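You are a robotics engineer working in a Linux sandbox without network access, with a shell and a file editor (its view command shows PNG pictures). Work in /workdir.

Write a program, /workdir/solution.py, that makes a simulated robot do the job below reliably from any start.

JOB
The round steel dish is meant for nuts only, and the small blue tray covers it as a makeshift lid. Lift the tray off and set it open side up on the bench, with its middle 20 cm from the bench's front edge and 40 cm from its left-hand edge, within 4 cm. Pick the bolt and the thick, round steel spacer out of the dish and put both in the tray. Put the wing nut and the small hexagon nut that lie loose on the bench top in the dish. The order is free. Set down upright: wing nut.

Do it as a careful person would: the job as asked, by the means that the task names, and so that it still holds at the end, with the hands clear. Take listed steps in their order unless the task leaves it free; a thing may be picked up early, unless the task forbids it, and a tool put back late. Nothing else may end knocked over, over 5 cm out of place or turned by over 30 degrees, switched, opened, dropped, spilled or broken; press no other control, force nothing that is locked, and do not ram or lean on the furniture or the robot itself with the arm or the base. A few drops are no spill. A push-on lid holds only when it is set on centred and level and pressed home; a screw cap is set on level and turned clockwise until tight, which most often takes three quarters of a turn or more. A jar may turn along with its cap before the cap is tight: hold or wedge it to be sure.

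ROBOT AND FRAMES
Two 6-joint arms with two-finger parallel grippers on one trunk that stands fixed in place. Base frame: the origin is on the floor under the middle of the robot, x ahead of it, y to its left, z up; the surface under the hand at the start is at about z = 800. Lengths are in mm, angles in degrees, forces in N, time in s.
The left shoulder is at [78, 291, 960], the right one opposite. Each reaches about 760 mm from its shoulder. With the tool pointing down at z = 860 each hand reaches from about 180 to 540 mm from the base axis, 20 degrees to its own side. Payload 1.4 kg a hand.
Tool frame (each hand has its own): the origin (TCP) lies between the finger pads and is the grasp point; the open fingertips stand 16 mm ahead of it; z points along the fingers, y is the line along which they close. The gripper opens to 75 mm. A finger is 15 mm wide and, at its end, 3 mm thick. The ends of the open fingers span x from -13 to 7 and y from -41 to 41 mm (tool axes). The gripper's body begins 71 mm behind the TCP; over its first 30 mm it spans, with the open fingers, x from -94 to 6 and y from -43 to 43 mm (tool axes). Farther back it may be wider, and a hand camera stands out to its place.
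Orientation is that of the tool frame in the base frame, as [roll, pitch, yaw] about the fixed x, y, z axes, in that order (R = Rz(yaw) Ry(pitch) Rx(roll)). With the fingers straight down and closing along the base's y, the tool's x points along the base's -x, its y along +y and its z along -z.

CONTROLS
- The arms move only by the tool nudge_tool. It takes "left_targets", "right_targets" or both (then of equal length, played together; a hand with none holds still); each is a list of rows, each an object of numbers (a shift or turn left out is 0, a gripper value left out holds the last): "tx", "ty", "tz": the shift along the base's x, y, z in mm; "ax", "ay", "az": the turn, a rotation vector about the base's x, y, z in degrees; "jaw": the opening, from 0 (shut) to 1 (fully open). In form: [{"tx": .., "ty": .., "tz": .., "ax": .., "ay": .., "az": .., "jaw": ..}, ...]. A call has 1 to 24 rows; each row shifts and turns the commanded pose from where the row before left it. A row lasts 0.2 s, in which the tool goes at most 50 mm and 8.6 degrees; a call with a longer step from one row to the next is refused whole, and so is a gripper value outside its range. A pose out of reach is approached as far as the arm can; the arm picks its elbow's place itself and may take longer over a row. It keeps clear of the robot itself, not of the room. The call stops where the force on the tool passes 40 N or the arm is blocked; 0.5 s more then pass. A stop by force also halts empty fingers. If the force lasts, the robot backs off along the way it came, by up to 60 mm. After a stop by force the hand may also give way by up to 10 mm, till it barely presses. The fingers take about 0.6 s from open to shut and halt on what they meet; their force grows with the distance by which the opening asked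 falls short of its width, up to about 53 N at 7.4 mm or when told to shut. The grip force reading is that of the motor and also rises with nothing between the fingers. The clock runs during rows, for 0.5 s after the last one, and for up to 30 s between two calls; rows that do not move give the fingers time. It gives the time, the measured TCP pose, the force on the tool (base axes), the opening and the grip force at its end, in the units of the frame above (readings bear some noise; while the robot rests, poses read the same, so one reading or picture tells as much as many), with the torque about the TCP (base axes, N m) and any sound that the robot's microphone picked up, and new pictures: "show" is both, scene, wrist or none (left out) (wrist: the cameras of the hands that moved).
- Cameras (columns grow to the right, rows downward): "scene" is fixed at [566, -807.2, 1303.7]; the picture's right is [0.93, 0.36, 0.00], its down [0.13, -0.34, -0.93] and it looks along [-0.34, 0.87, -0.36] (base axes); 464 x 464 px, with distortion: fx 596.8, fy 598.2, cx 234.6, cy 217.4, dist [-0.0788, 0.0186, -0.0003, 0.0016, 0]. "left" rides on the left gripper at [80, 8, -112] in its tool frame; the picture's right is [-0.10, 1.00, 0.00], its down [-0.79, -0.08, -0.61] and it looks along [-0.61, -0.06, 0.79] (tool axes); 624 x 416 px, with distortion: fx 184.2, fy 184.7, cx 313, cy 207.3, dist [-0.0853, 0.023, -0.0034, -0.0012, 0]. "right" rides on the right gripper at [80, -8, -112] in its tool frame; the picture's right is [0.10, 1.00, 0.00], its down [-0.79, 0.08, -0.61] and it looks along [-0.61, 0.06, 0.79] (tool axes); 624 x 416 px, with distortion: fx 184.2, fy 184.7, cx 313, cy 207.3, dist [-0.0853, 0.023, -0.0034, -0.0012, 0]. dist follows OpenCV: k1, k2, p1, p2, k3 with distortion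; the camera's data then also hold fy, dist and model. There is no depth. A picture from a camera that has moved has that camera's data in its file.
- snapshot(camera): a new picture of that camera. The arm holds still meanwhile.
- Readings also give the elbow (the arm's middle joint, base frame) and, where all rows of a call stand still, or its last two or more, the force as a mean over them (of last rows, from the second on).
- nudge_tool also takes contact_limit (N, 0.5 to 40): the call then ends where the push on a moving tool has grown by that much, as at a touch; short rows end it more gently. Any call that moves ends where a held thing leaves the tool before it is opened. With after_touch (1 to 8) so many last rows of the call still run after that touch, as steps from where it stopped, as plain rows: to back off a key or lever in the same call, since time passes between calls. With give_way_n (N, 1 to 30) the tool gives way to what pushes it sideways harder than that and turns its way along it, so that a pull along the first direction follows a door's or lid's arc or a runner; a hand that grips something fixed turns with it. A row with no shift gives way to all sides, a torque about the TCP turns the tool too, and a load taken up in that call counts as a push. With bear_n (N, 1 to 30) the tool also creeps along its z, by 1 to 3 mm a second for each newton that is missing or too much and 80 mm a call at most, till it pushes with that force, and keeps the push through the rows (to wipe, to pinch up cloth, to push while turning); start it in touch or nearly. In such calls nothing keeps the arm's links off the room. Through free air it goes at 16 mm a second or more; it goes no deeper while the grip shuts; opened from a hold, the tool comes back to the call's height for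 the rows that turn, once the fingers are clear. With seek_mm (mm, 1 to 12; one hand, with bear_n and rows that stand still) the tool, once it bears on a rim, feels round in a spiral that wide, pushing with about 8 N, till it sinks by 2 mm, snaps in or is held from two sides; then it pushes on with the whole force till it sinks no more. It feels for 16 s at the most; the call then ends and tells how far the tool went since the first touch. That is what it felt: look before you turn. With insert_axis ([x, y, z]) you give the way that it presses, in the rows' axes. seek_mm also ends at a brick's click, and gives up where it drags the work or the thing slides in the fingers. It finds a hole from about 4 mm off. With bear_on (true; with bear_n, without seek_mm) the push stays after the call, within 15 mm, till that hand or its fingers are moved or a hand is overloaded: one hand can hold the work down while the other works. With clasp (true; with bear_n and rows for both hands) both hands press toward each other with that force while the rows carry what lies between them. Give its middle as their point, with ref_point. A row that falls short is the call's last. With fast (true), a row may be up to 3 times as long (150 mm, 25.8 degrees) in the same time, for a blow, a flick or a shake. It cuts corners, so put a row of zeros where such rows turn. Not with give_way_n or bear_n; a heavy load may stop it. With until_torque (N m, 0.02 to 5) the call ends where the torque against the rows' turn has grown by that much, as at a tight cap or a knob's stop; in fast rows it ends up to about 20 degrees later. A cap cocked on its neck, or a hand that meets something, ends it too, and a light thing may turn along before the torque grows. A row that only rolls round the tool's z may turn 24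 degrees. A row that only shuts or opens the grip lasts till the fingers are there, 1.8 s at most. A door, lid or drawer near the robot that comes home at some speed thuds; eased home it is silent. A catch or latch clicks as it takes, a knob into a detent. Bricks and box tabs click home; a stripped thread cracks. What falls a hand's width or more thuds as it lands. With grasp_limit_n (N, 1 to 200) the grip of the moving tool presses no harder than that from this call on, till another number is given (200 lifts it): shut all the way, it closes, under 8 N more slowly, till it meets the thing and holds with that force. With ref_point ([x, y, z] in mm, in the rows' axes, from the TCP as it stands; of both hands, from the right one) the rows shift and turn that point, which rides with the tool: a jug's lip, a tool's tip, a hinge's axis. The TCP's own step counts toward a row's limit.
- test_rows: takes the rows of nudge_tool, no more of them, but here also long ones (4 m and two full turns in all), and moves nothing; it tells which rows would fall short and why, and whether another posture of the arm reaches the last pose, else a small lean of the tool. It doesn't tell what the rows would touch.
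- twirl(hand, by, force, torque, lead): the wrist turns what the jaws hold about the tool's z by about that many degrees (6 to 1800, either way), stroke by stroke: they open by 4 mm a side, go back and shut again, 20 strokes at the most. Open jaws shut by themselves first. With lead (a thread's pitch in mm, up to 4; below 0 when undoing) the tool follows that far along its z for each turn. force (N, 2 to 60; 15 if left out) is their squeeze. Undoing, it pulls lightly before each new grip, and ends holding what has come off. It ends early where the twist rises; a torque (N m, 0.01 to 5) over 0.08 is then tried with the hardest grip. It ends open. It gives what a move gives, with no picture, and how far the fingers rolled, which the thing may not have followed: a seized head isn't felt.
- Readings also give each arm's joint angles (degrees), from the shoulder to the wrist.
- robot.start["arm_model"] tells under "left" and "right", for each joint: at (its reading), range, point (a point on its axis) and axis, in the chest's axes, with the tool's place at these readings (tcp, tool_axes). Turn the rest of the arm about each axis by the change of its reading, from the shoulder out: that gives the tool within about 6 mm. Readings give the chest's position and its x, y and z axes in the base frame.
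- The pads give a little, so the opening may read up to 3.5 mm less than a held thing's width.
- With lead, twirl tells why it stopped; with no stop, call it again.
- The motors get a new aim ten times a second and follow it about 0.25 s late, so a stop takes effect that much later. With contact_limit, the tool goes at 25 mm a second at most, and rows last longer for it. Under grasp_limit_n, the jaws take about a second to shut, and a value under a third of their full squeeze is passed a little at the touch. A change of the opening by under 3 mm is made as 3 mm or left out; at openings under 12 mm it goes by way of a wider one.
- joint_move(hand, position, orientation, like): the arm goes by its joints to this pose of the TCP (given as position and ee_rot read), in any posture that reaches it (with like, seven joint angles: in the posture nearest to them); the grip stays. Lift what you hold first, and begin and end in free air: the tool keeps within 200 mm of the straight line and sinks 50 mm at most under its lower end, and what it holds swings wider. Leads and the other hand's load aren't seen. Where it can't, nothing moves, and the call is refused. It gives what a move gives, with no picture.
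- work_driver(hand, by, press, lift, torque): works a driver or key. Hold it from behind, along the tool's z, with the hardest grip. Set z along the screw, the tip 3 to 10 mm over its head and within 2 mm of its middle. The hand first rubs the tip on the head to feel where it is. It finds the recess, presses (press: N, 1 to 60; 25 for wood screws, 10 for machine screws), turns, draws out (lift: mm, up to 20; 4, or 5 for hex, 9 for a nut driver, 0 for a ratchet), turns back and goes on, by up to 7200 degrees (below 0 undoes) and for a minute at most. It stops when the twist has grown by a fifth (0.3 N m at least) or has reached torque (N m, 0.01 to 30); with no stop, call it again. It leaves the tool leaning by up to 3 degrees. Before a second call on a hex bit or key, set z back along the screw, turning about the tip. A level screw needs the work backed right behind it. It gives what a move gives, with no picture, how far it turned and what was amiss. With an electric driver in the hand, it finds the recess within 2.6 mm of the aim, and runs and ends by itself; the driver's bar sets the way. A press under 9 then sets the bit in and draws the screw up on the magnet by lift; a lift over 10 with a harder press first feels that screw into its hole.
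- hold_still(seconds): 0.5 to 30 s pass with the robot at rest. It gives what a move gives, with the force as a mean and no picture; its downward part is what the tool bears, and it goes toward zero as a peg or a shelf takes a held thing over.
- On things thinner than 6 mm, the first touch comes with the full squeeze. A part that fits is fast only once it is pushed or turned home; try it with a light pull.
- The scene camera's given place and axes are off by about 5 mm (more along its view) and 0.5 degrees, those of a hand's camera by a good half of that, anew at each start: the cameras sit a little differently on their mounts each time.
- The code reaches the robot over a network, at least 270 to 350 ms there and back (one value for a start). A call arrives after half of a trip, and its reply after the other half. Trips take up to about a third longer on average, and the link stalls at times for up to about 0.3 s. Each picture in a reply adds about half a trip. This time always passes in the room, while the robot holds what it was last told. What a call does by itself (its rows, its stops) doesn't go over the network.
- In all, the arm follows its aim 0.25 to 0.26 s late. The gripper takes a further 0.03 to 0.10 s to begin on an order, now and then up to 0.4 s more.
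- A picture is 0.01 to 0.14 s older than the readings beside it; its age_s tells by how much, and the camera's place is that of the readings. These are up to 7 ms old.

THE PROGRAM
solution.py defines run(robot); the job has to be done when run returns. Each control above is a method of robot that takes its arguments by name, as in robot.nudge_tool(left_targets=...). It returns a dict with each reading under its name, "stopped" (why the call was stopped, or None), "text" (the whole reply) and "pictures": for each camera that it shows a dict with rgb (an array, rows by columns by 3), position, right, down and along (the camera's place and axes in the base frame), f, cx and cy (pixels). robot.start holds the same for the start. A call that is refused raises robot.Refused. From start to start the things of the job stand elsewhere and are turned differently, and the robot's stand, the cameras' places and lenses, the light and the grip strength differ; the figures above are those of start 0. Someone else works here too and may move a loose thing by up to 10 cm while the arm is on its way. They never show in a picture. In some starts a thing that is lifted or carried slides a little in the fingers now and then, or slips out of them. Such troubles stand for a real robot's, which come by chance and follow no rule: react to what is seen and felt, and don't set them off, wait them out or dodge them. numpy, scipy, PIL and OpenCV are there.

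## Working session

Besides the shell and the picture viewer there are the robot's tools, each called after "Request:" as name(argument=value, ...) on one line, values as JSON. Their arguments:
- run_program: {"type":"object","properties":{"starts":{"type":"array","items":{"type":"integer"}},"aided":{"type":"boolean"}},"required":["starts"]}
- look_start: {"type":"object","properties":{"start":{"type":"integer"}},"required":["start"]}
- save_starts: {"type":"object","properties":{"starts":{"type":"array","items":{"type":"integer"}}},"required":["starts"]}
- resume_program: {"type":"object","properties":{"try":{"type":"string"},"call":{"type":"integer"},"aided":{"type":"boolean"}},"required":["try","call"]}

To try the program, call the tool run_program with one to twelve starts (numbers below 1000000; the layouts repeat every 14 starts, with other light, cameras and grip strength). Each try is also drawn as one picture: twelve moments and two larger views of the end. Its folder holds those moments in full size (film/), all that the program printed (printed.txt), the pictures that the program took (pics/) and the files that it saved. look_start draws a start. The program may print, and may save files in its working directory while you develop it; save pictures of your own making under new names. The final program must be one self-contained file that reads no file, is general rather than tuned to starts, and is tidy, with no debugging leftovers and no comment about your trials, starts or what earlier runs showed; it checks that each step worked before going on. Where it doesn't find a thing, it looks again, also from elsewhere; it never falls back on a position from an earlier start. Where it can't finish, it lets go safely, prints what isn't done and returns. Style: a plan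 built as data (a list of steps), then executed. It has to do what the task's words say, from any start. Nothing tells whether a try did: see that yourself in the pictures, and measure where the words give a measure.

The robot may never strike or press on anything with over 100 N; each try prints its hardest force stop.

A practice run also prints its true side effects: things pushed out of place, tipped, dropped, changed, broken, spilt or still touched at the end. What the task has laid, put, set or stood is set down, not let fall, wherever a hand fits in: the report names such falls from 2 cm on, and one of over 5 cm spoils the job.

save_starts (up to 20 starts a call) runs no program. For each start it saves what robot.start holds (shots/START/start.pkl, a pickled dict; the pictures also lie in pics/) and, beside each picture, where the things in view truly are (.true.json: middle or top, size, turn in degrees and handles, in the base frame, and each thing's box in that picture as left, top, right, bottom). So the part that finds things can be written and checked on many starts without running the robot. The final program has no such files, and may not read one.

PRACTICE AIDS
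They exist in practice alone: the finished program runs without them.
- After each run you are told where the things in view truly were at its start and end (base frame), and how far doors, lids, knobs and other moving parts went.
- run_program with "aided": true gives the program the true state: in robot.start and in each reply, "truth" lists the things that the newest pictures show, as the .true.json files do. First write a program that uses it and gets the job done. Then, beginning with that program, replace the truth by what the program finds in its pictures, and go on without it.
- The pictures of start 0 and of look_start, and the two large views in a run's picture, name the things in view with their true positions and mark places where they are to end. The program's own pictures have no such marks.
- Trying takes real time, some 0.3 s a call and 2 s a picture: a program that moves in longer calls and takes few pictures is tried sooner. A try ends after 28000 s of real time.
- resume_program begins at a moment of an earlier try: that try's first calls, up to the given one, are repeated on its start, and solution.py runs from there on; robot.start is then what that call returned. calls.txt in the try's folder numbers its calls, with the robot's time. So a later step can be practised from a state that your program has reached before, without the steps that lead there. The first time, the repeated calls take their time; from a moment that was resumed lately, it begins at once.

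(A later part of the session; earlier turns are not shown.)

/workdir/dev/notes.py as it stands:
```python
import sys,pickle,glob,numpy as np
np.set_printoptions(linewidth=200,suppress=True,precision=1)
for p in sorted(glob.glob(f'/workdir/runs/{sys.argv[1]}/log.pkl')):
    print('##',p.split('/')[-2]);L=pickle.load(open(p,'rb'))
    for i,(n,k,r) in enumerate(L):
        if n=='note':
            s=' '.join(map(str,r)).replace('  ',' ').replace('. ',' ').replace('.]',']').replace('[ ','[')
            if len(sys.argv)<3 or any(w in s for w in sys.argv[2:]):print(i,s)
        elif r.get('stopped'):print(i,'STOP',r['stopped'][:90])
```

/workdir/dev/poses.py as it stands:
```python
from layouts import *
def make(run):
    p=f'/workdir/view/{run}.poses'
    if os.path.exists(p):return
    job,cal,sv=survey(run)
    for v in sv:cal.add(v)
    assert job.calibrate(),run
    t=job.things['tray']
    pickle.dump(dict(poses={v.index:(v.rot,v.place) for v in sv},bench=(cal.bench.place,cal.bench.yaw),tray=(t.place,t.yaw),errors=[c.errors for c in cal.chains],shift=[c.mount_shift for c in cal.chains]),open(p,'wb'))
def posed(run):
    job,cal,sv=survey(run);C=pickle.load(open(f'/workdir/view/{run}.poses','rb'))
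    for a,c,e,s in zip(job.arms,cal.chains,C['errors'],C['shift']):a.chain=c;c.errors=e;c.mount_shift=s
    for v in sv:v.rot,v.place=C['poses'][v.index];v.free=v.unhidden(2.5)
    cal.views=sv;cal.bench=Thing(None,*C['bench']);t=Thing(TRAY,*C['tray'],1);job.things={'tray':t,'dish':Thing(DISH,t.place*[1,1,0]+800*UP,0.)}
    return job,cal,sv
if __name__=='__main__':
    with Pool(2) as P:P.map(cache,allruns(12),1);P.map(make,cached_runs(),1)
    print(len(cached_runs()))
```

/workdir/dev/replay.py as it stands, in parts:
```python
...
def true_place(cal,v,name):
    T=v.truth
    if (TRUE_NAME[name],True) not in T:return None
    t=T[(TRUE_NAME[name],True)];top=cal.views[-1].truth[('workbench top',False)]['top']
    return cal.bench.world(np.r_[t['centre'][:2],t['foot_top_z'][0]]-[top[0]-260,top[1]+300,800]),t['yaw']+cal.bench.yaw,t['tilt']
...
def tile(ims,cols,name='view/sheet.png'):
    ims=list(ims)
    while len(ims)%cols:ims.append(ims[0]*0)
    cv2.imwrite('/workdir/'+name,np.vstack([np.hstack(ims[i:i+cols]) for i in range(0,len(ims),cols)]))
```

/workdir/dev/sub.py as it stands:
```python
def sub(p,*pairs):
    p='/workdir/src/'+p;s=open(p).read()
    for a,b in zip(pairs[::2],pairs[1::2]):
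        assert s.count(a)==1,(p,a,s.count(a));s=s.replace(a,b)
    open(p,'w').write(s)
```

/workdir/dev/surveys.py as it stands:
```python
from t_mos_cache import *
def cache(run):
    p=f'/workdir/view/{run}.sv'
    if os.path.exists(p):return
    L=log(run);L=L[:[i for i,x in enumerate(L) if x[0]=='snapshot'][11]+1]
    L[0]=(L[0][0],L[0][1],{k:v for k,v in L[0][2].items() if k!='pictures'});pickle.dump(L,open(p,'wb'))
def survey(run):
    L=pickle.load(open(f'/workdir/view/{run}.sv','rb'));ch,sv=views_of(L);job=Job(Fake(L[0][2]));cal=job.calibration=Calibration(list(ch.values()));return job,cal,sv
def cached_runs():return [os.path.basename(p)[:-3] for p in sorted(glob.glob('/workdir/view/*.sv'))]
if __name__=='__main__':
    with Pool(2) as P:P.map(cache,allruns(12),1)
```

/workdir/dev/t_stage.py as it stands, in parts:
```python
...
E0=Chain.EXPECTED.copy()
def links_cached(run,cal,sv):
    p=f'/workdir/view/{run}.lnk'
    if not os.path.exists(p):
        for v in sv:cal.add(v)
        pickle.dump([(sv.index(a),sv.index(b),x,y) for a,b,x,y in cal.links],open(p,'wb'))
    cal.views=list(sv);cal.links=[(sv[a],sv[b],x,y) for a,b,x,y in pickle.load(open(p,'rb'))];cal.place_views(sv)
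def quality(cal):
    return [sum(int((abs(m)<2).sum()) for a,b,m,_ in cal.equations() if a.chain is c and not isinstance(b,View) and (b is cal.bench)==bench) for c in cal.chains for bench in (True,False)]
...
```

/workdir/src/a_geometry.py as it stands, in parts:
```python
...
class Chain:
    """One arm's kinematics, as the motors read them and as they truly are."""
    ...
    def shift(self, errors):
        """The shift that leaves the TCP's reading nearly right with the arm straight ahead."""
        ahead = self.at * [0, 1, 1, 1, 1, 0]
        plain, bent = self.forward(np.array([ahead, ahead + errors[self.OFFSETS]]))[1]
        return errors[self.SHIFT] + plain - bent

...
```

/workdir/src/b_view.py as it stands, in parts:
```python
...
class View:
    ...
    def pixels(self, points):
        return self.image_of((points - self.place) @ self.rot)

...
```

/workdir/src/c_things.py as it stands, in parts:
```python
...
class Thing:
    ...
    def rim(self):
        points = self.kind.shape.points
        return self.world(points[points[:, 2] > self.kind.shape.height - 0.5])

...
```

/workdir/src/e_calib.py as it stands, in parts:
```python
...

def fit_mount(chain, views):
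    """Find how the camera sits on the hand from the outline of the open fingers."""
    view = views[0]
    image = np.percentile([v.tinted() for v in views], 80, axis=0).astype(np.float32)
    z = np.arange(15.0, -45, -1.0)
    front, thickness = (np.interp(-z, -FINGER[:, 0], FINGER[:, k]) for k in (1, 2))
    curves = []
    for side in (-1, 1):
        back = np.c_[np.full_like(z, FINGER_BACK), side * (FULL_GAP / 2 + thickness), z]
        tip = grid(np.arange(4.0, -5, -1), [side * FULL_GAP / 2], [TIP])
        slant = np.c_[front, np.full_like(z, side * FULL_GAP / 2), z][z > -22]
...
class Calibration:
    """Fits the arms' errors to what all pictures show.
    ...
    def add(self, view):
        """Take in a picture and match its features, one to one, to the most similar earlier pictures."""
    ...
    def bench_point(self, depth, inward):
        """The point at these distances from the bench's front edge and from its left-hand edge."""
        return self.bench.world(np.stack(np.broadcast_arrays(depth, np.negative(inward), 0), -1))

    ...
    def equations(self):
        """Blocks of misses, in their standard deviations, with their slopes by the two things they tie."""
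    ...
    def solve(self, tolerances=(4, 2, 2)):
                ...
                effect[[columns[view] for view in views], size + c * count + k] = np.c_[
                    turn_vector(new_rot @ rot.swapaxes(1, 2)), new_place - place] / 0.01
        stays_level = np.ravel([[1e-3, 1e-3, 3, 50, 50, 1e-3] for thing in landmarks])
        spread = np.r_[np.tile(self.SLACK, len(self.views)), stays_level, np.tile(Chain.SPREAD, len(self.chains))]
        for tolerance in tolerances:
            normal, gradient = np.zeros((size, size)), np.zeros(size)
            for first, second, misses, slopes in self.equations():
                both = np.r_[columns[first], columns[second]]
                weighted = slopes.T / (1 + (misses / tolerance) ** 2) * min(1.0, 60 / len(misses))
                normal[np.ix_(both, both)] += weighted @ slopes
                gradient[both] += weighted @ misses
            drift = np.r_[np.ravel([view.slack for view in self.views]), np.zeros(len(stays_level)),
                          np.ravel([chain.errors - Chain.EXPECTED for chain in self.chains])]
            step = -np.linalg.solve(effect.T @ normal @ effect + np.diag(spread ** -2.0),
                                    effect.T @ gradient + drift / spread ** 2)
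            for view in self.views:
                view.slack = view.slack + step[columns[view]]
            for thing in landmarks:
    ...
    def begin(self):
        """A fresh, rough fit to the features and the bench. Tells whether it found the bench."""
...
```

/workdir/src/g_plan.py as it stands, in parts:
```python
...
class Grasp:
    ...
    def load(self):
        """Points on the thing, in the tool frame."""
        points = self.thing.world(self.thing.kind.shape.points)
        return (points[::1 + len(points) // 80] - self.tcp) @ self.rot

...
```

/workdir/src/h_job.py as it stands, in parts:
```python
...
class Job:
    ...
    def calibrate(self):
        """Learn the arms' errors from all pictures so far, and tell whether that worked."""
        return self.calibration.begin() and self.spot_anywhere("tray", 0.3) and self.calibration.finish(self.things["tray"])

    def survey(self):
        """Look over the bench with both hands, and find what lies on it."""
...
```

```bash
cd /workdir/dev; export OMP_NUM_THREADS=1 OPENBLAS_NUM_THREADS=1; python3 notes.py '023_start12[0234]' hexagon; python3 notes.py 023_start123 | head -22
```

```text
## 023_start120
43 spot hexagon nut n12 r450 1.31 k0 [433 209 800] 20 err [-1  0.2 0 ] 2 tilt 0 1.8s
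123 spot hexagon nut n1 r18 NOT near [433 209 800] 0.1s
124 spot hexagon nut n1 r130 1.10 k0 [352 229 800] 20 err [-0.5 -0.9 0 ] 2 tilt 0 0.4s
127 spot hexagon nut n1 r18 1.06 k0 [352 229 800] 13 err [-0.5 -1.2 0 ] -5 tilt 0 0.4s
133 pick hexagon nut left [-107  -0  0] k0 [0 0 0.5] open 36 gap 15.4 cost 1
137 down hexagon nut [-137  -0  0] k0 [488 26 814] gap 15.4 cost 13
143 spot hexagon nut n1 r18 1.11 k0 [489 28 814] 47 err [-0.1 0.3 0 ] 1 tilt 0 0.4s
176 spot hexagon nut n2 r18 1.23 k0 [489 28 814] 47 err [1.1 0.6 0 ] 1 tilt 0 0.7s
## 023_start122
43 spot hexagon nut n12 r450 1.09 k0 [473 168 800] 15 err [0.2 -0.4 0 ] 2 tilt 0 1.9s
122 spot hexagon nut n1 r18 NOT near [473 168 800] 0.1s
123 spot hexagon nut n1 r130 0.72 k0 [421 135 800] 9 err [0.5 -0.6 0 ] 1 tilt 0 0.4s
126 spot hexagon nut n1 r18 0.69 k0 [420 135 800] 9 err [0.3 -0.7 0 ] 1 tilt 0 0.4s
135 pick hexagon nut left [9 -0 0] k0 [0 0 0.5] open 36 gap 15.4 cost 0
139 down hexagon nut [9 -0 0] k0 [434 27 814] gap 15.4 cost 2
145 spot hexagon nut n1 r18 0.93 k0 [434 29 814] 11 err [0.7 -1.5 0 ] 1 tilt 0 0.4s
182 spot hexagon nut n2 r18 1.12 k0 [435 29 814] 11 err [0.8 -1.7 0 ] 1 tilt 0 0.7s
## 023_start123
43 spot hexagon nut n12 r450 1.44 k0 [404 203 800] 8 err [-0.3 -1.1 0 ] 3 tilt 0 1.8s
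124 spot hexagon nut n1 r18 NOT near [404 203 800] 0.1s
125 spot hexagon nut n1 r130 1.06 k0 [426 153 800] 9 err [-1.9 0.4 0 ] 4 tilt 0 0.4s
128 spot hexagon nut n1 r18 0.91 k0 [426 153 800] 9 err [-1.3 -0.4 0 ] 4 tilt 0 0.4s
134 pick hexagon nut left [9 -0 0] k0 [0 0 0.5] open 36 gap 15.1 cost 0
138 down hexagon nut [69 -0 0] k0 [454 22 814] gap 15.1 cost 5
144 spot hexagon nut n1 r18 1.25 k0 [454 24 814] 11 err [-0.9 -1.2 0 ] 2 tilt 0 0.3s
177 spot hexagon nut n2 r18 1.25 k0 [455 23 814] 9 err [0.7 -1.3 0 ] -0 tilt 0 0.7s
## 023_start124
43 spot hexagon nut n12 r450 1.24 k0 [561 175 800] 4 err [-1.3 0.1 0 ] -2 tilt 0 1.8s
117 spot hexagon nut n1 r18 NOT near [561 175 800] 0.1s
118 spot hexagon nut n1 r130 0.95 k0 [528 255 800] 9 err [2.4 -4.4 0 ] -3 tilt 0 0.5s
121 spot hexagon nut n1 r18 0.74 k0 [526 262 800] 12 err [0.8 2 0 ] 0 tilt 0 0.4s
127 pick hexagon nut left [-108  -0  0] k0 [0 0 0.5] open 36 gap 15.0 cost 5
131 down hexagon nut [-108  -0  0] k0 [488 75 814] gap 15.0 cost 1
140 spot hexagon nut n1 r18 0.59 k0 [489 77 814] -5 err [1.4 0.7 0 ] -15 tilt 0 0.4s
175 spot hexagon nut n2 r18 0.81 k0 [488 78 814] 5 err [0.8 0.7 0 ] -6 tilt 0 0.6s
## 023_start123
41 spot tray n12 r450 1.04 k0 [479 32 842] 90 err [-3.1 -0.8 0 ] -2 tilt 0 2.3s
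42 spot wing nut n12 r450 1.33 k0 [323 201 800] 87 err [-1 -1.1 0 ] -0 tilt 0 4.4s
43 spot hexagon nut n12 r450 1.44 k0 [404 203 800] 8 err [-0.3 -1.1 0 ] 3 tilt 0 1.8s
46 spot tray n1 r18 1.04 k0 [490 27 842] 92 err [8.7 -1.2 0 ] 1 tilt 0 0.1s
53 pick tray right [92 20 0] k0 [0 33.5 6 ] open 23 gap 1.8 cost 15
55 down tray [92 20 0] k0 [399 -134 800] gap 1.8 cost 0
61 spot tray n1 r18 0.92 k0 [402 -135 800] 89 err [3.8 1.8 0 ] -0 tilt 0 0.1s
66 spot dish n2 r18 0.87 k0 [486 28 800] 0 err [4.8 1.1 0 ] 0 tilt 0 0.1s
67 spot bolt n2 r130 0.82 k0 [480 45 814] 88 err [-0.6 -1.6 0 ] -3 tilt 0 4.2s
68 spot spacer n2 r130 NOT near [486 28 800] 0.3s
73 spot tray n2 r18 NOT near [402 -135 800] 0.0s
74 spot dish n2 r18 1.00 k0 [482 24 800] 0 err [2 2.1 0 ] 0 tilt 0 0.1s
75 spot spacer n2 r170 0.90 k0 [480 -6 814] 0 err [0.3 1.9 0 ] 0 tilt 0 1.8s
78 spot bolt n1 r18 1.19 k0 [483 40 814] 90 err [3.1 -1.4 0 ] 0 tilt 0 0.4s
85 pick bolt right [90 30 -0] k0 [3 0 1.5] open 30 gap 8.3 cost 22
88 spot tray n1 r18 0.70 k0 [395 -144 800] 88 err [2.9 -2.4 0 ] -0 tilt 0 0.1s
91 spot tray n1 r18 0.76 k0 [392 -141 800] 88 err [0.8 -0.3 0 ] -0 tilt 0 0.1s
92 down bolt [90 30 -0] k0 [393 -123 804] gap 8.3 cost 3
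99 spot bolt n1 r18 1.14 k0 [393 -124 804] 92 err [2.3 -1 -0.5] 1 tilt 0 0.9s
102 spot spacer n1 r18 1.18 k0 [478 -9 814] 0 err [-0.5 -1.1 0 ] 0 tilt 0 0.4s
108 pick spacer right [75 15 0] k0 [0 0 2] open 42 gap 20.9 cost 12
```

```bash
cd /workdir/dev; export OMP_NUM_THREADS=1 OPENBLAS_NUM_THREADS=1; cat > z11.py <<'EOF'
from poses import *
run=sys.argv[1];cache(run);job,cal,sv=survey(run)
for v in sv:cal.add(v)
print(job.calibrate());t=job.things['tray'];print(t.place,t.yaw,cal.bench.place,cal.bench.yaw)
for c in cal.chains:print(c.errors,c.mount_shift)
print(np.array([v.slack/cal.SLACK for v in sv]))
for a,b,m,s in cal.equations():print(sv.index(a),sv.index(b) if b in sv else 'bench' if b is cal.bench else 'tray',len(m),'%.1f'%np.median(np.abs(m)),end=' | ')
ims=[]
for v in sv:
    im=v.rgb[...,::-1].copy()
    P=np.r_[t.rim(),cal.bench_point(np.r_[np.arange(0,500,10.),np.zeros(80)],np.r_[np.zeros(50),np.arange(0,800,10.)])]
    for p in v.pixels(P):cv2.circle(im,tuple(np.round(p*16).astype(int)),14,(0,0,255),-1,cv2.LINE_AA,4)
    ims.append(im[:330])
tile(ims,3)
EOF
python3 z11.py 023_start123
```

```text
True
[478.92  26.19 842.  ] 90.99093518356541 [188.91 259.26 800.  ] 1.5127262576788636
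[-2.15 -0.5  -0.15 -3.16 -1.84  2.63 -3.91  2.49  1.17  0.23 -0.08 -0.48  0.08  0.18  1.12] [-0.82  1.24 -2.73]
[ -2.5    1.81  -0.88   0.87  -0.9  -11.12   3.91  -2.49  -6.64  -1.26   1.23   2.58  -0.17  -0.07   3.11] [-0.94 -0.45 -3.75]
[[ -1.08  -0.6    0.35   0.49   0.13  -0.2 ]
 [  0.89   0.85   0.48   0.5   -0.77  -0.16]
 [  0.26  -0.71   1.82   1.46   0.97   0.37]
 [ -1.17   1.03  -1.47  -3.59  -1.81   0.02]
 [  0.1   -0.79   0.15  -0.14   1.33   0.07]
 [  0.49   0.1    0.45   1.22   0.2   -0.11]
 [ -2.92   0.59  -1.83   1.64   1.2    3.4 ]
 [ -6.17   1.34  -2.58  -2.08  -2.58  -0.93]
 [  4.2   -3.06  -1.01   2.79  13.91  -2.61]
 [  0.31   0.65   0.29  -0.12  -0.04  -2.32]
 [  9.84   0.25   1.39  -3.24 -11.28   3.87]
 [ -3.96   0.44  -2.01   1.08  -1.26  -1.56]]
0 1 241 0.2 | 0 2 18 0.5 | 1 2 11 0.2 | 1 3 13 1.0 | 2 3 11 0.6 | 0 4 18 0.8 | 3 4 17 0.6 | 2 4 31 0.4 | 1 5 231 0.3 | 0 5 180 0.3 | 2 5 15 0.2 | 3 6 20 1.2 | 1 6 27 0.3 | 5 6 11 0.3 | 0 6 24 0.5 | 6 7 151 0.3 | 1 7 30 0.3 | 3 7 12 0.7 | 5 7 24 0.4 | 0 7 26 0.3 | 6 8 14 0.9 | 6 9 10 2.2 | 4 9 10 2.8 | 3 9 13 81.4 | 6 10 13 1.3 | 9 10 13 1.9 | 8 10 12 8.9 | 3 10 15 0.7 | 7 11 150 0.2 | 6 11 97 0.3 | 10 11 10 16.2 | 1 11 19 0.2 | 5 11 19 0.3 | 0 11 11 0.2 | 0 bench 51 0.2 | 0 tray 55 0.1 | 1 bench 47 0.2 | 1 tray 46 0.5 | 2 bench 36 0.1 | 2 tray 64 0.7 | 3 bench 33 0.3 | 3 tray 106 0.2 | 4 bench 9 0.3 | 4 tray 87 0.4 | 5 bench 47 0.1 | 5 tray 26 0.3 | 6 bench 82 0.3 | 6 tray 40 0.2 | 7 bench 87 0.4 | 8 bench 19 0.5 | 9 tray 87 0.5 | 10 bench 21 1.2 | 10 tray 58 0.3 | 11 bench 80 0.3 | 
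```

View /workdir/view/sheet.png

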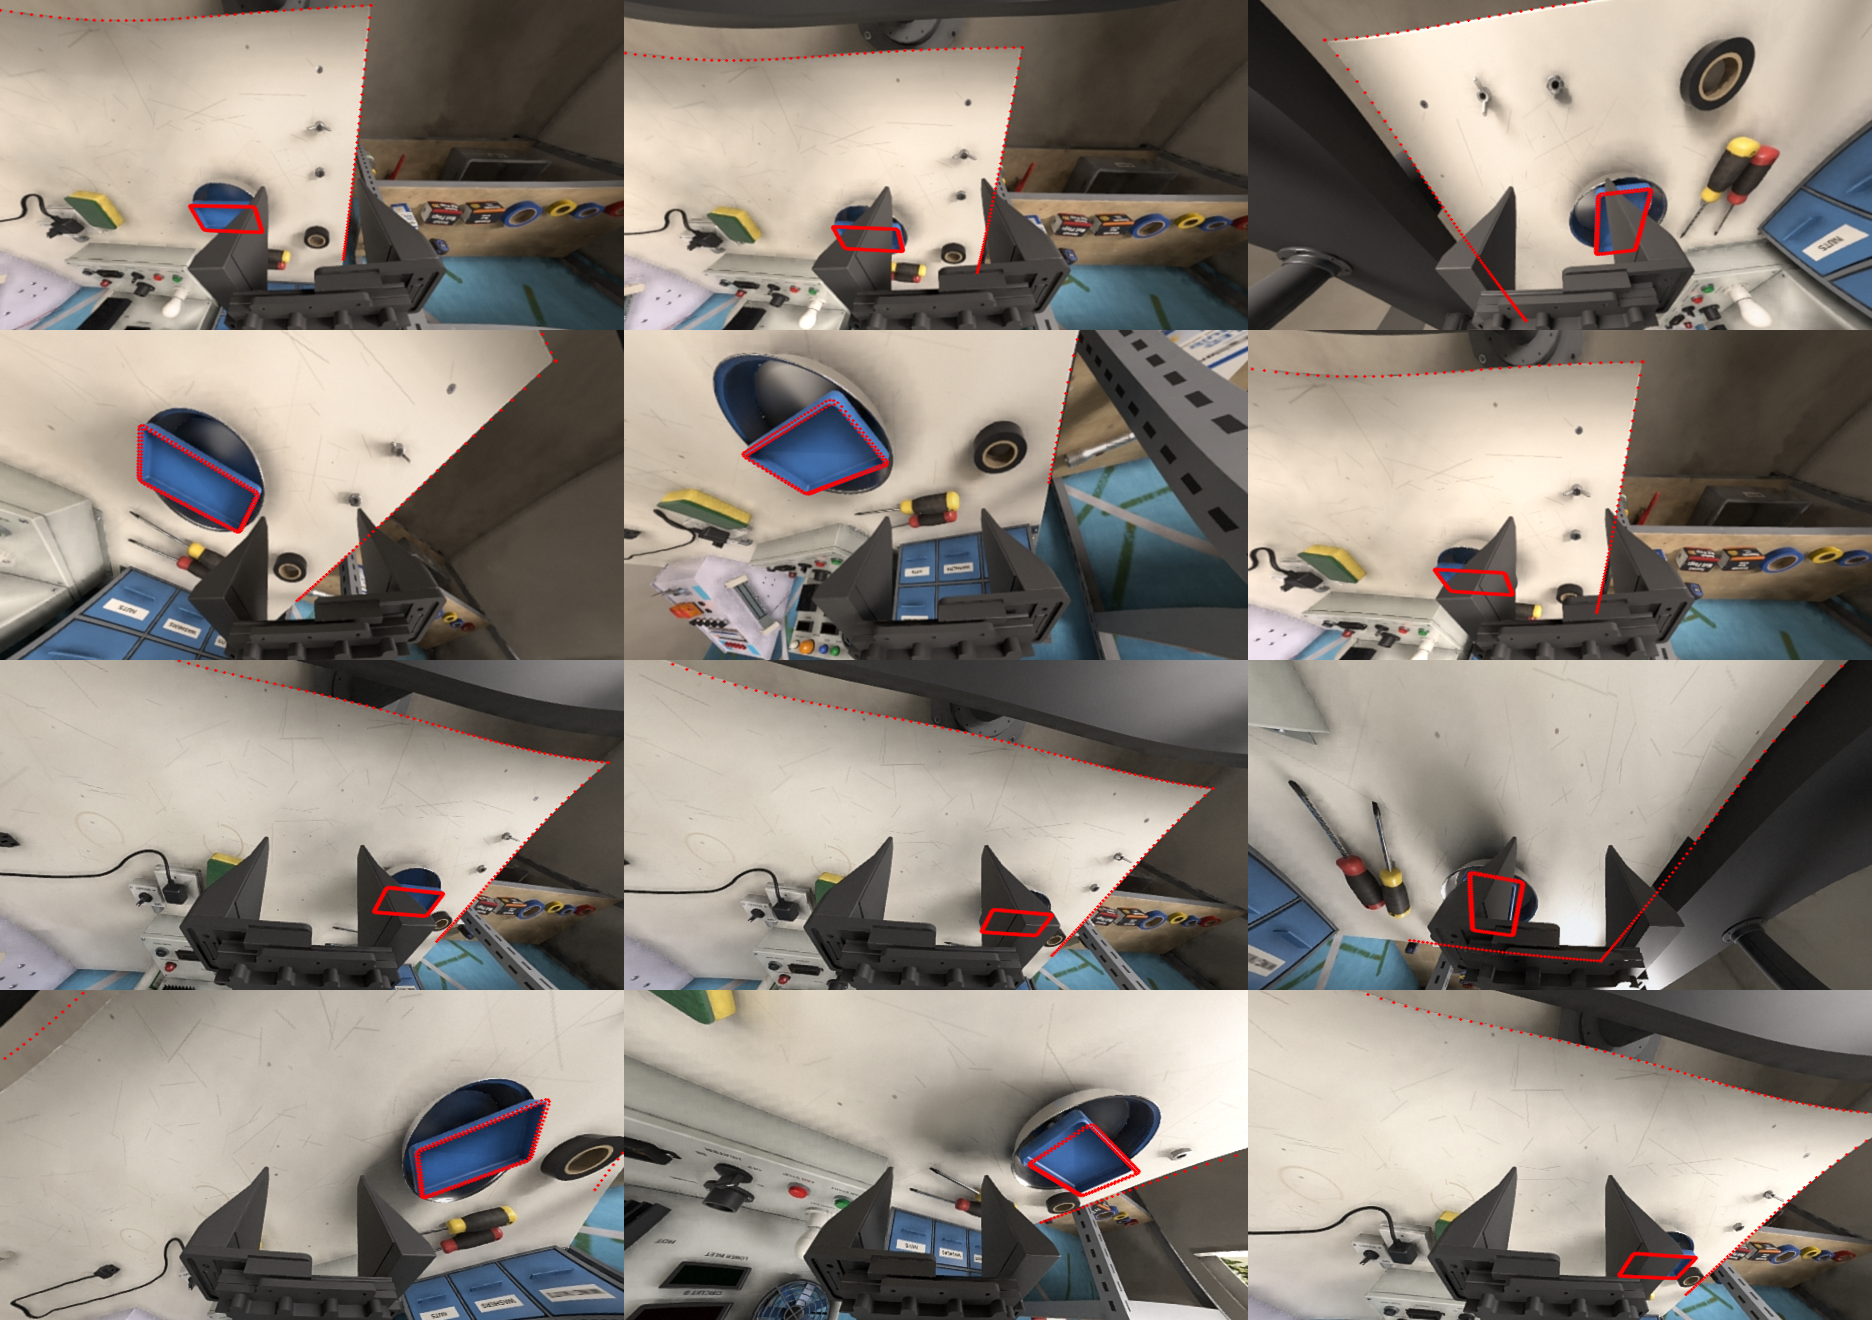

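```bash
cd /workdir/dev; export OMP_NUM_THREADS=1 OPENBLAS_NUM_THREADS=1; sed -n 72,156p ../src/e_calib.py; cat > z12.py <<'EOF'
from poses import *
run=sys.argv[1];cache(run);job,cal,sv=survey(run)
for v in sv:cal.add(v)
_s=Calibration.solve
def solve(s,tol=(4,2,2)):
    _s(s,tol);S=np.array([v.slack/s.SLACK for v in sv])
    print(tol,'slack',np.linalg.norm(S,axis=1).round(0).astype(int),'R',s.chains[1].errors[:6].round(1),'L',s.chains[0].errors[:6].round(1),'B',[sv.index(v) for v,t in s.sightings if t.kind is None],'T',[sv.index(v) for v,t in s.sightings if t.kind])
Calibration.solve=solve
print(job.calibrate())
EOF
python3 z12.py 023_start123
```

```text
        if len(rays) < 12:
            return
        for other in sorted(self.features, key=view.unlikeness)[:8]:
            other_rays, other_marks = self.features[other]
            likeness = other_marks @ marks.T
            best, second = np.argsort(-likeness, axis=1)[:, :2].T
            rows = np.arange(len(best))
            is_clear = 1 - likeness[rows, best] < 0.56 * (1 - likeness[rows, second])
            pairs = rows[is_clear & (likeness.argmax(0)[best] == rows)]
            if len(pairs) < 12:
                continue
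            a, b = other_rays[pairs], rays[best[pairs]]
            _, agree = cv2.findEssentialMat(a[:, :2] / a[:, 2:], b[:, :2] / b[:, 2:], np.eye(3),
                                            cv2.USAC_MAGSAC, 0.999, 1 / view.focal[0])
            if agree is not None and agree.sum() >= 10 and np.linalg.norm(view.place - other.place) > 10:
                self.links.append((other, view, a[agree[:, 0] > 0], b[agree[:, 0] > 0]))
        self.features[view] = rays, marks

    @staticmethod
    def cameras(chain, views, errors):
        """The cameras' axes and places by the arm's model."""
        tool, tcp = chain.true(np.array([view.q for view in views]), errors)
        mount = tool @ turn(errors[Chain.MOUNT])
        offsets = np.array([view.mount_place for view in views]) + chain.mount_shift
        return mount @ np.array([view.mount_rot for view in views]), tcp + apply(mount, offsets)

    def place_views(self, views):
        for chain in self.chains:
            own = [view for view in views if view.chain is chain]
            if own:
                for view, rot, place in zip(own, *self.cameras(chain, own, chain.errors)):
                    view.rot, view.place = turn(view.slack[:3]) @ rot, place + view.slack[3:]

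    def bench_point(self, depth, inward):
        """The point at these distances from the bench's front edge and from its left-hand edge."""
        return self.bench.world(np.stack(np.broadcast_arrays(depth, np.negative(inward), 0), -1))

    def bench_coordinates(self, points):
        return self.bench.local(points)[..., :2] * [1, -1]

    def is_beyond(self, points):
        """Which points lie among the fittings at the back: the shelf, the drawers and the test panel."""
        depth, inward = self.bench_coordinates(points).T
        return depth > np.select([inward < -50, inward < 380], [380, 590], 460)

    def find_bench(self):
        """The bright top's front left corner, where two edges end, in an overhead mosaic; or None."""
        xs, ys = np.arange(100.0, 760, 3), np.arange(-420.0, 560, 3)
        layers = overhead(self.views, (view.tinted() / view.white for view in self.views), xs, ys, BENCH_Z)
        mosaic = np.log(middle_layer(layers).astype(np.float32).clip(0.05, 1))
        mosaic[xs < STAND[0]] = np.nan
        corners = grid(np.arange(STAND[0] + 9, 460, 3), np.arange(60.0, 500, 3), [BENCH_Z])

        def rise(way, inward):
            """How clearly the brightness rises across a line that runs this way from each corner."""
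            cells = ((corners[:, None] + np.linspace(way / 20, way, 20))[..., 1::-1] - [ys[0], xs[0]]) / 3
            rises = [sample(mosaic, cells + step) - sample(mosaic, cells - step) for step in np.outer((0.7, 1.5, 3), inward[1::-1])]
            return np.tanh(np.nan_to_num(rises) / 0.3).mean((0, 2))

        found = []
        for yaw in steps(6, 1.5):
            back, right = spin(yaw)[:, 0], -spin(yaw)[:, 1]
            score = sum(rise(360 * edge, inward) / 6 + rise(60 * edge, inward) / 3 - np.abs(rise(-60 * edge, inward)) / 3
                        for edge, inward in ((back, right), (right, back)))
            found.append(Thing(None, corners[score.argmax()], yaw, score.max()))
        best = max(found, key=lambda corner: corner.score)
        return best if best.score > 0.4 else None

    def trace_bench(self, view, reach):
        """Find the bench's two edges in a picture. An edge seen from outside is less sure."""
        rows, rot = [], spin(self.bench.yaw)
        for tangent, outward, start, end in (((0, 1, 0), (-1, 0, 0), -650, 0), ((1, 0, 0), (0, 1, 0), 10, 400)):
            local = np.outer(np.arange(start, end, 10.0), tangent) - UP
            points, outside = self.bench.world(local), self.bench.local(view.place) @ outward > -5
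            pixels, normals = view.across(points, rot @ outward, rot @ tangent)
            face = np.abs(((view.pixels(points - self.SLAB * UP) - pixels) * normals).sum(1)) * outside
            found, strength = steepest(view.tinted(), pixels + normals * face[:, None] / 2, normals, reach + face.mean() / 2)
            good = view.sees(pixels + reach * normals) & view.sees(pixels - reach * normals) & (strength > 12)
            if good.sum() >= 5:
                rows += zip(view.rays(found[good]), local[good] - outside * self.SLAB / 2 * UP,
                            itertools.repeat(tangent), 0.7 + 2 * face[good])
        self.sightings.pop((view, self.bench), None)
        if rows:
            self.sightings[view, self.bench] = Sighting(*map(np.array, zip(*rows)), 0.2)

(40, 30, 20, 12, 8, 5, 4, 3, 2) slack [ 3  3  4  4  3  3  5  7 13  3 14  4] R [ -3.8   1.3  -0.7   1.2  -1.2 -12.3] L [-2.4 -0.4 -0.2 -3.9 -0.5  3. ] B [] T []
(20, 10, 5, 5) slack [ 4  3  8  5  4  3  6  7 16  6 16  5] R [ -2.8   1.3  -0.7   2.1  -2.9 -11.8] L [-2.1 -0.7  0.1 -3.   0.8  2.8] B [0, 1, 2, 3, 4, 5, 6, 7, 8, 10, 11] T []
(4, 2, 2) slack [ 2  2  4  4  3  2  5  7 15  4 15  5] R [ -2.9   1.6  -0.8   1.4  -1.9 -11.8] L [-2.4 -0.2 -0.1 -3.4 -0.6  2.7] B [0, 1, 2, 3, 4, 5, 6, 7, 8, 10, 11] T []
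(30, 20, 10, 5, 3) slack [ 3  2  6  5  4  2  5  6 15  4 17  4] R [ -2.5   2.   -0.8   1.   -2.1 -11.2] L [-2.3 -0.6  0.1 -2.5 -0.6  2.7] B [] T [2, 3, 4, 9, 10]
(10, 5, 4) slack [ 2  2  4  5  4  2  6  8 17  4 16  6] R [ -2.3   1.4  -0.8   1.6  -1.2 -11.4] L [-1.8 -0.3 -0.2 -3.5 -1.1  2.7] B [0, 1, 2, 3, 4, 5, 6, 7, 8, 10, 11] T [0, 1, 2, 3, 4, 6, 9, 10]
(4, 2, 2) slack [ 1  2  3  5  3  2  5  8 16  4 15  5] R [ -2.5   1.4  -0.6   1.1  -0.7 -11.5] L [-2.2 -0.3 -0.3 -3.4 -1.7  2.6] B [0, 1, 2, 3, 4, 5, 6, 7, 8, 10, 11] T [0, 1, 2, 3, 4, 5, 6, 9, 10]
(4, 2, 2) slack [ 1  2  3  5  2  1  5  8 15  2 16  5] R [ -2.5   1.8  -0.9   0.9  -0.9 -11.1] L [-2.1 -0.5 -0.1 -3.2 -1.8  2.6] B [0, 1, 2, 3, 4, 5, 6, 7, 8, 10, 11] T [0, 1, 2, 3, 4, 5, 6, 9, 10]
True
```

```bash
cd /workdir/dev; export OMP_NUM_THREADS=1 OPENBLAS_NUM_THREADS=1; cat > z13.py <<'EOF'
from poses import *
run=sys.argv[1];cache(run);job,cal,sv=survey(run)
for v in sv:cal.add(v)
links=cal.links
def show(tag):
    S=np.array([v.slack/cal.SLACK for v in sv]);print(tag,'slack',np.linalg.norm(S,axis=1).round(0).astype(int),'R',cal.chains[1].errors.round(1))
for k,l in enumerate(links):
    if len(l[2])<16 and sv.index(l[1])>7:
        cal.links=links[:k]+links[k+1:];cal.begin();show(f'without {sv.index(l[0])},{sv.index(l[1])}')
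cal.links=[l for l in links if len(l[2])>=16];print(job.calibrate());show('big')
cal.links=links
for a,b,m,s in cal.equations():
    if b in sv and len(m)<20:print(sv.index(a),sv.index(b),np.abs(m).round(0).astype(int))
EOF
python3 z13.py 023_start123
```

```text
without 6,8 slack [ 2  2  3  3  3  2  4  6 14  5 15  4] R [ -2.9   1.   -0.4   2.7  -0.1 -11.6   3.5  -5.7  -5.   -2.6   0.3   2.5  -0.2  -0.2   1.8]
without 6,9 slack [ 2  2  4  4  3  2  4  6 15  2 16  4] R [ -3.1   0.9  -0.7   2.2  -2.1 -12.    6.1  -5.1 -10.2  -1.1   0.4   2.6  -0.1  -0.    2.8]
without 4,9 slack [ 2  2  4  4  3  2  5  7 15  4 15  5] R [ -2.8   1.6  -0.8   1.3  -1.8 -11.7   5.7  -5.4 -10.8  -1.3   0.6   2.7  -0.1  -0.1   2.4]
without 3,9 slack [ 3  2  4  4  3  2  5  7 15  4 15  5] R [ -2.9   1.6  -0.8   1.4  -2.1 -11.8   5.8  -5.9 -11.8  -1.2   0.4   2.7  -0.1  -0.1   2.3]
without 6,10 slack [ 2  2  4  4  3  2  5  7 15  5 15  4] R [ -2.9   1.5  -0.7   1.3  -1.7 -11.8   5.7  -5.7 -10.5  -1.3   0.6   2.7  -0.1  -0.1   2.7]
without 9,10 slack [ 3  2  4  4  3  2  5  7 14  4 16  5] R [ -2.9   1.7  -0.9   1.4  -2.2 -11.7   5.9  -5.9 -11.8  -1.1   0.3   2.5  -0.1  -0.1   2.5]
without 8,10 slack [3 2 4 4 3 2 5 2 3 6 3 2] R [ -0.7   0.8  -0.4   1.3  -2.9  -4.9   0.1  -3.4 -12.9  -0.3   0.2   0.2   0.3   0.1   0.8]
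without 3,10 slack [ 2  2  3  3  4  2  5  7 14  4 15  5] R [ -3.    1.6  -0.8   1.3  -2.  -11.8   5.9  -6.9 -11.4  -1.2   0.5   2.5  -0.2  -0.1   2.3]
without 10,11 slack [ 2  2  4  4  3  2  5  7 15  4 15  4] R [ -2.8   1.5  -0.7   1.3  -1.7 -11.8   5.6  -5.3 -10.6  -1.3   0.6   2.7  -0.1  -0.1   2.5]
without 0,11 slack [ 2  2  4  4  3  2  5  7 15  4 15  5] R [ -2.9   1.6  -0.8   1.4  -1.9 -11.8   5.7  -5.3 -11.7  -1.2   0.4   2.7  -0.1  -0.1   2.3]
True
big slack [1 1 2 4 2 1 2 1 0 2 1 1] R [-0.4 -0.3 -0.1  3.  -1.7 -4.6 -1.5  0.4  1.2 -0.   0.1  0.   0.4  0.2  1.3]
0 2 [ 0  1  0  0  0  0  0 27  1  1  0  0  0  0 51  8  4  1]
1 2 [11  1  0  0  1  0  0  0  1  0  1]
1 3 [ 0  0  1  2  0  0  1  1 14 18  2  0  8]
2 3 [  0  36  60 235   1   1   3   0   0   0   0]
0 4 [0 1 2 1 1 1 0 0 1 1 0 0 0 1 1 1 1 0]
3 4 [ 1  1  0  0  1  1  0  0  2  0  1  1  5  0  3  1 31]
2 5 [ 1  0  1 16  0  1  0  1  0  0  0  1  0  0  0]
5 6 [  1  26   1   0   0   1   0   0   1   0 209]
3 7 [191   0   0   0   1   0   0   1  10 124   1   0]
6 8 [ 0  1 61  1  0  0  2  1  1  2  2  1  1  1]
6 9 [ 0  1 45 30 30  2  2  2  2 15]
4 9 [41 18  2 17  0  0  0  1  1 10]
3 9 [41  0 84 84 84 77 79 84 84 84 84  0  1]
6 10 [  0   1   0   1   1   0   0   1   0   1   0 269 221]
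9 10 [ 0  1  2  2  2  0 50  3  0  1  2 15  2]
8 10 [ 55  52   1   1   2   2   2   3   0 192 192 194]
3 10 [1 1 1 0 0 0 1 1 0 1 1 1 0 0 2]
10 11 [ 14   3   1  82   0   0  22  44  96 103]
1 11 [ 0  0  4  1  0  0  1 21  0  0  0  0  0  0  0  0  0  0  0]
5 11 [1 0 0 0 4 0 0 0 0 0 0 0 0 0 0 0 0 1 1]
0 11 [ 2  0  0  0 27  0  0  0  0  5  0]
```

```bash
cd /workdir/dev; cat t_pipe2.py
```

```text
from t_stage import *
import replay
def trial(run,seeds):
    job,cal,sv=survey(run);links_cached(run,cal,sv);q0=[v.q for v in sv];out=[]
    for c in cal.chains:fit_mount(c,[v for v in sv if v.chain is c])
    replay.fit_mount=lambda *a:None
    gold,E=pickle.load(open(f'/workdir/view/{run}.gold','rb'));base={c:(c.points,c.tcp) for c in cal.chains}
    for seed in seeds:
        rng=np.random.default_rng([seed,int(run.split('start')[1])]);d={c:(e[:6]-E0[:6]-rng.normal(size=6)*Chain.SPREAD[:6]*1.1)*(seed>0) for c,e in zip(cal.chains,E)}
        for v,q in zip(sv,q0):v.q=q+d[v.chain]
        for c,e in zip(cal.chains,E):
            c.points,c.tcp=base[c];e2=e.copy();e2[:6]-=d[c];D=c.shift(e2)-c.shift(e);c.points,c.tcp=c.points-D,c.tcp-D
        job.things={};ok=job.calibrate();t=job.things.get('tray')
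        n=[sum(v.chain is c and th is l for v,th in cal.sightings) for c in cal.chains for l in (cal.bench,t)]
        out.append([*quality(cal),t.score if t else 0,np.linalg.norm(t.place-true_place(cal,sv[-1],'tray')[0]) if t else 99,ok,*n])
    replay.fit_mount=FM
    return run,gold,out
FM=fit_mount
if __name__=='__main__':
    seeds=list(map(int,sys.argv[1:]))
    with Pool(2) as P:R=P.starmap(trial,[(r,seeds) for r in cached_runs()],1)
    bad=[(r[0][9:],s,(np.array(o[:4])/r[1][:4]).round(1).tolist(),round(float(o[4]),2),int(o[5]),o[6:]) for r in R for s,o in zip(seeds,r[2]) if min(np.array(o[:4])/r[1][:4])<.8 or o[5]>6 or not o[6]]
    A=np.array([o for r in R for o in r[2]],float)
    print(len(bad),'of',len(A),bad);print('tray score pct',np.percentile(A[:,4],[0,1,5,25,50]),'err',np.percentile(A[:,5],[50,95,100]),'min views',A[:,7:].min(0))
```

```bash
cd /workdir/dev; export OMP_NUM_THREADS=1 OPENBLAS_NUM_THREADS=1; grep -n "def links_cached" -A8 t_stage.py; grep -n "def quality" -A8 t_stage.py; grep -n "^E0" t_stage.py; python3 - <<'EOF'
from sub import sub
sub('../src/e_calib.py',
'''                weighted = slopes.T / (1 + (misses / tolerance) ** 2) * min(1.0, 60 / len(misses))
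''','''                weighted = slopes.T / (1 + (misses / tolerance) ** 2) * min(1, 60 / len(misses)) * min(1, 4 / tolerance) ** POWER
''','''

def fit_mount(''','''

POWER = 2


def fit_mount(''')
EOF
python3 poses.py; python3 z12.py 023_start123
```

```text
3:def links_cached(run,cal,sv):
4-    p=f'/workdir/view/{run}.lnk'
5-    if not os.path.exists(p):
6-        for v in sv:cal.add(v)
7-        pickle.dump([(sv.index(a),sv.index(b),x,y) for a,b,x,y in cal.links],open(p,'wb'))
8-    cal.views=list(sv);cal.links=[(sv[a],sv[b],x,y) for a,b,x,y in pickle.load(open(p,'rb'))];cal.place_views(sv)
9-def quality(cal):
10-    return [sum(int((abs(m)<2).sum()) for a,b,m,_ in cal.equations() if a.chain is c and not isinstance(b,View) and (b is cal.bench)==bench) for c in cal.chains for bench in (True,False)]
11-def one(run):
9:def quality(cal):
10-    return [sum(int((abs(m)<2).sum()) for a,b,m,_ in cal.equations() if a.chain is c and not isinstance(b,View) and (b is cal.bench)==bench) for c in cal.chains for bench in (True,False)]
11-def one(run):
12-    job,cal,sv=survey(run);links_cached(run,cal,sv)
13-    for c in cal.chains:fit_mount(c,[v for v in sv if v.chain is c])
14-    cal.place_views(sv);pose0=[(v.rot,v.place) for v in sv]
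15-    cal.solve((30,20,10,5,5));pose1=[(v.rot,v.place) for v in sv]
16-    if not cal.begin():return run,None
17-    if not job.spot('tray',sv,cal.bench_point(235,300),450,.3):return run,None
2:E0=Chain.EXPECTED.copy()
86
(40, 30, 20, 12, 8, 5, 4, 3, 2) slack [2 2 3 3 3 2 5 2 2 5 1 2] R [-0.6  0.5 -0.2  1.3 -1.3 -4.9] L [-0.7 -0.3 -0.2 -3.7 -1.2  2.7] B [] T []
(20, 10, 5, 5) slack [3 2 4 4 3 2 5 2 3 6 3 2] R [-0.7  0.8 -0.3  1.5 -2.9 -5.1] L [-0.6 -0.3 -0.  -2.9 -0.3  2.6] B [0, 1, 2, 3, 4, 5, 6, 7, 8, 10, 11] T []
(4, 2, 2) slack [2 2 3 3 3 2 3 2 2 4 3 2] R [-0.7  0.1 -0.4  2.  -3.1 -5. ] L [-0.7 -0.1 -0.  -2.9 -0.6  2.5] B [0, 1, 2, 3, 4, 5, 6, 7, 8, 10, 11] T []
(30, 20, 10, 5, 3) slack [2 2 4 3 3 2 4 2 3 6 2 2] R [-0.6  0.4 -0.3  1.4 -2.3 -5.1] L [-0.5 -0.3 -0.2 -3.2 -0.5  2.9] B [] T [3, 4, 9, 10]
(10, 5, 4) slack [1 2 3 5 3 2 5 2 3 6 2 2] R [-0.5  0.7 -0.   1.9 -1.1 -4.8] L [-0.6 -0.2 -0.2 -3.4 -2.   2.6] B [0, 1, 2, 3, 5, 6, 7, 8, 10, 11] T [0, 1, 2, 3, 4, 6, 9, 10]
(4, 2, 2) slack [1 1 2 4 2 1 2 1 1 3 1 1] R [-0.6 -0.1 -0.   2.9 -1.5 -4.8] L [-0.7 -0.3 -0.1 -3.2 -2.3  2.6] B [0, 1, 2, 3, 4, 5, 6, 7, 8, 10, 11] T [0, 1, 2, 3, 4, 5, 6, 9, 10]
(4, 2, 2) slack [1 1 2 4 1 1 2 1 1 2 1 1] R [-0.6 -0.3 -0.   3.1 -1.5 -4.9] L [-0.7 -0.4 -0.1 -3.1 -2.4  2.6] B [0, 1, 2, 3, 4, 5, 6, 7, 8, 10, 11] T [0, 1, 2, 3, 4, 5, 6, 9, 10]
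True
```

```bash
cd /workdir/dev; export OMP_NUM_THREADS=1 OPENBLAS_NUM_THREADS=1; cat > t_pipe3.py <<'EOF'
from t_stage import *
import replay
FM=fit_mount
def trial(run,seeds,power):
    replay.POWER=power
    job,cal,sv=survey(run);links_cached(run,cal,sv);q0=[v.q for v in sv];out=[]
    for c in cal.chains:FM(c,[v for v in sv if v.chain is c])
    replay.fit_mount=lambda *a:None
    E=pickle.load(open(f'/workdir/view/{run}.poses','rb'))['errors'];base={c:(c.points,c.tcp) for c in cal.chains}
    for seed in seeds:
        rng=np.random.default_rng([seed,int(run.split('start')[1])]);d={c:(e[:6]-E0[:6]-rng.normal(size=6)*Chain.SPREAD[:6]*1.1)*(seed>0) for c,e in zip(cal.chains,E)}
        for v,q in zip(sv,q0):v.q=q+d[v.chain]
        for c,e in zip(cal.chains,E):
            c.points,c.tcp=base[c];e2=e.copy();e2[:6]-=d[c];D=c.shift(e2)-c.shift(e);c.points,c.tcp=c.points-D,c.tcp-D
        job.things={};ok=job.calibrate();t=job.things.get('tray')
        slack=max(np.linalg.norm(v.slack/cal.SLACK) for v in sv)
        out.append((run[4:],seed,bool(ok),round(slack,1),round(np.linalg.norm(t.place-true_place(cal,sv[-1],'tray')[0]),1) if t and cal.bench else 99,sum(quality(cal)) if cal.bench else 0))
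    return out
if __name__=='__main__':
    power=float(sys.argv[1]);seeds=list(map(int,sys.argv[2:]))
    with Pool(2) as P:R=P.starmap(trial,[(r,seeds,power) for r in cached_runs()],1)
    bad=[o for r in R for o in r if not o[2] or o[3]>7 or o[4]>6 or o[5]<.85*max(x[5] for x in r)];A=np.array([o[3:] for r in R for o in r],float)
    print('power',power,len(bad),'of',len(A),*bad,sep=' ');print('slack',np.percentile(A[:,0],[50,90,97,100]),'err',np.percentile(A[:,1],[50,90,97,100]),'quality',A[:,2].mean())
EOF
(python3 t_pipe3.py 2 0 1 2 3; python3 t_pipe3.py 0 0 1 2 3) > ../view/pipe3.txt 2>&1; cat ../view/pipe3.txt
```

```text
Still running in the background as job /tmp/bash_jobs.1000/37bf8b7fa8a3 (pid 20590).
```

```bash
cat /workdir/view/pipe3.txt
```

```text
power 2.0 0 of 344
slack [2.7 3.8 4.6 5.1] err [1.5  3.5  4.24 5.4 ] quality 1338.6279069767443
```

```bash
sleep 200; cat /workdir/view/pipe3.txt
```

```text
power 2.0 0 of 344
slack [2.7 3.8 4.6 5.1] err [1.5  3.5  4.24 5.4 ] quality 1338.6279069767443
```

```bash
cat /workdir/view/pipe3.txt
```

```text
power 2.0 0 of 344
slack [2.7 3.8 4.6 5.1] err [1.5  3.5  4.24 5.4 ] quality 1338.6279069767443
power 0.0 14 of 344 ('start31', 0, True, np.float64(8.2), np.float64(1.4), 1446) ('start31', 1, True, np.float64(8.1), np.float64(1.8), 1447) ('start31', 2, True, np.float64(8.1), np.float64(1.4), 1449) ('start31', 3, True, np.float64(8.1), np.float64(1.4), 1443) ('start102', 1, False, np.float64(4.1), np.float64(0.8), 831) ('start102', 3, False, np.float64(4.0), np.float64(0.7), 823) ('start118', 0, True, np.float64(12.0), np.float64(3.4), 1197) ('start118', 1, True, np.float64(11.8), np.float64(3.4), 1200) ('start118', 2, True, np.float64(11.6), np.float64(3.4), 1198) ('start118', 3, True, np.float64(11.4),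 np.float64(3.4), 1200) ('start123', 0, True, np.float64(15.9), np.float64(2.3), 1079) ('start123', 1, True, np.float64(16.0), np.float64(2.2), 1079) ('start123', 2, True, np.float64(15.8), np.float64(2.3), 1074) ('start123', 3, True, np.float64(16.1), np.float64(2.3), 1081)
slack [ 2.7   4.17  8.1  16.1 ] err [1.5 3.5 4.3 5.4] quality 1333.8401162790697
```

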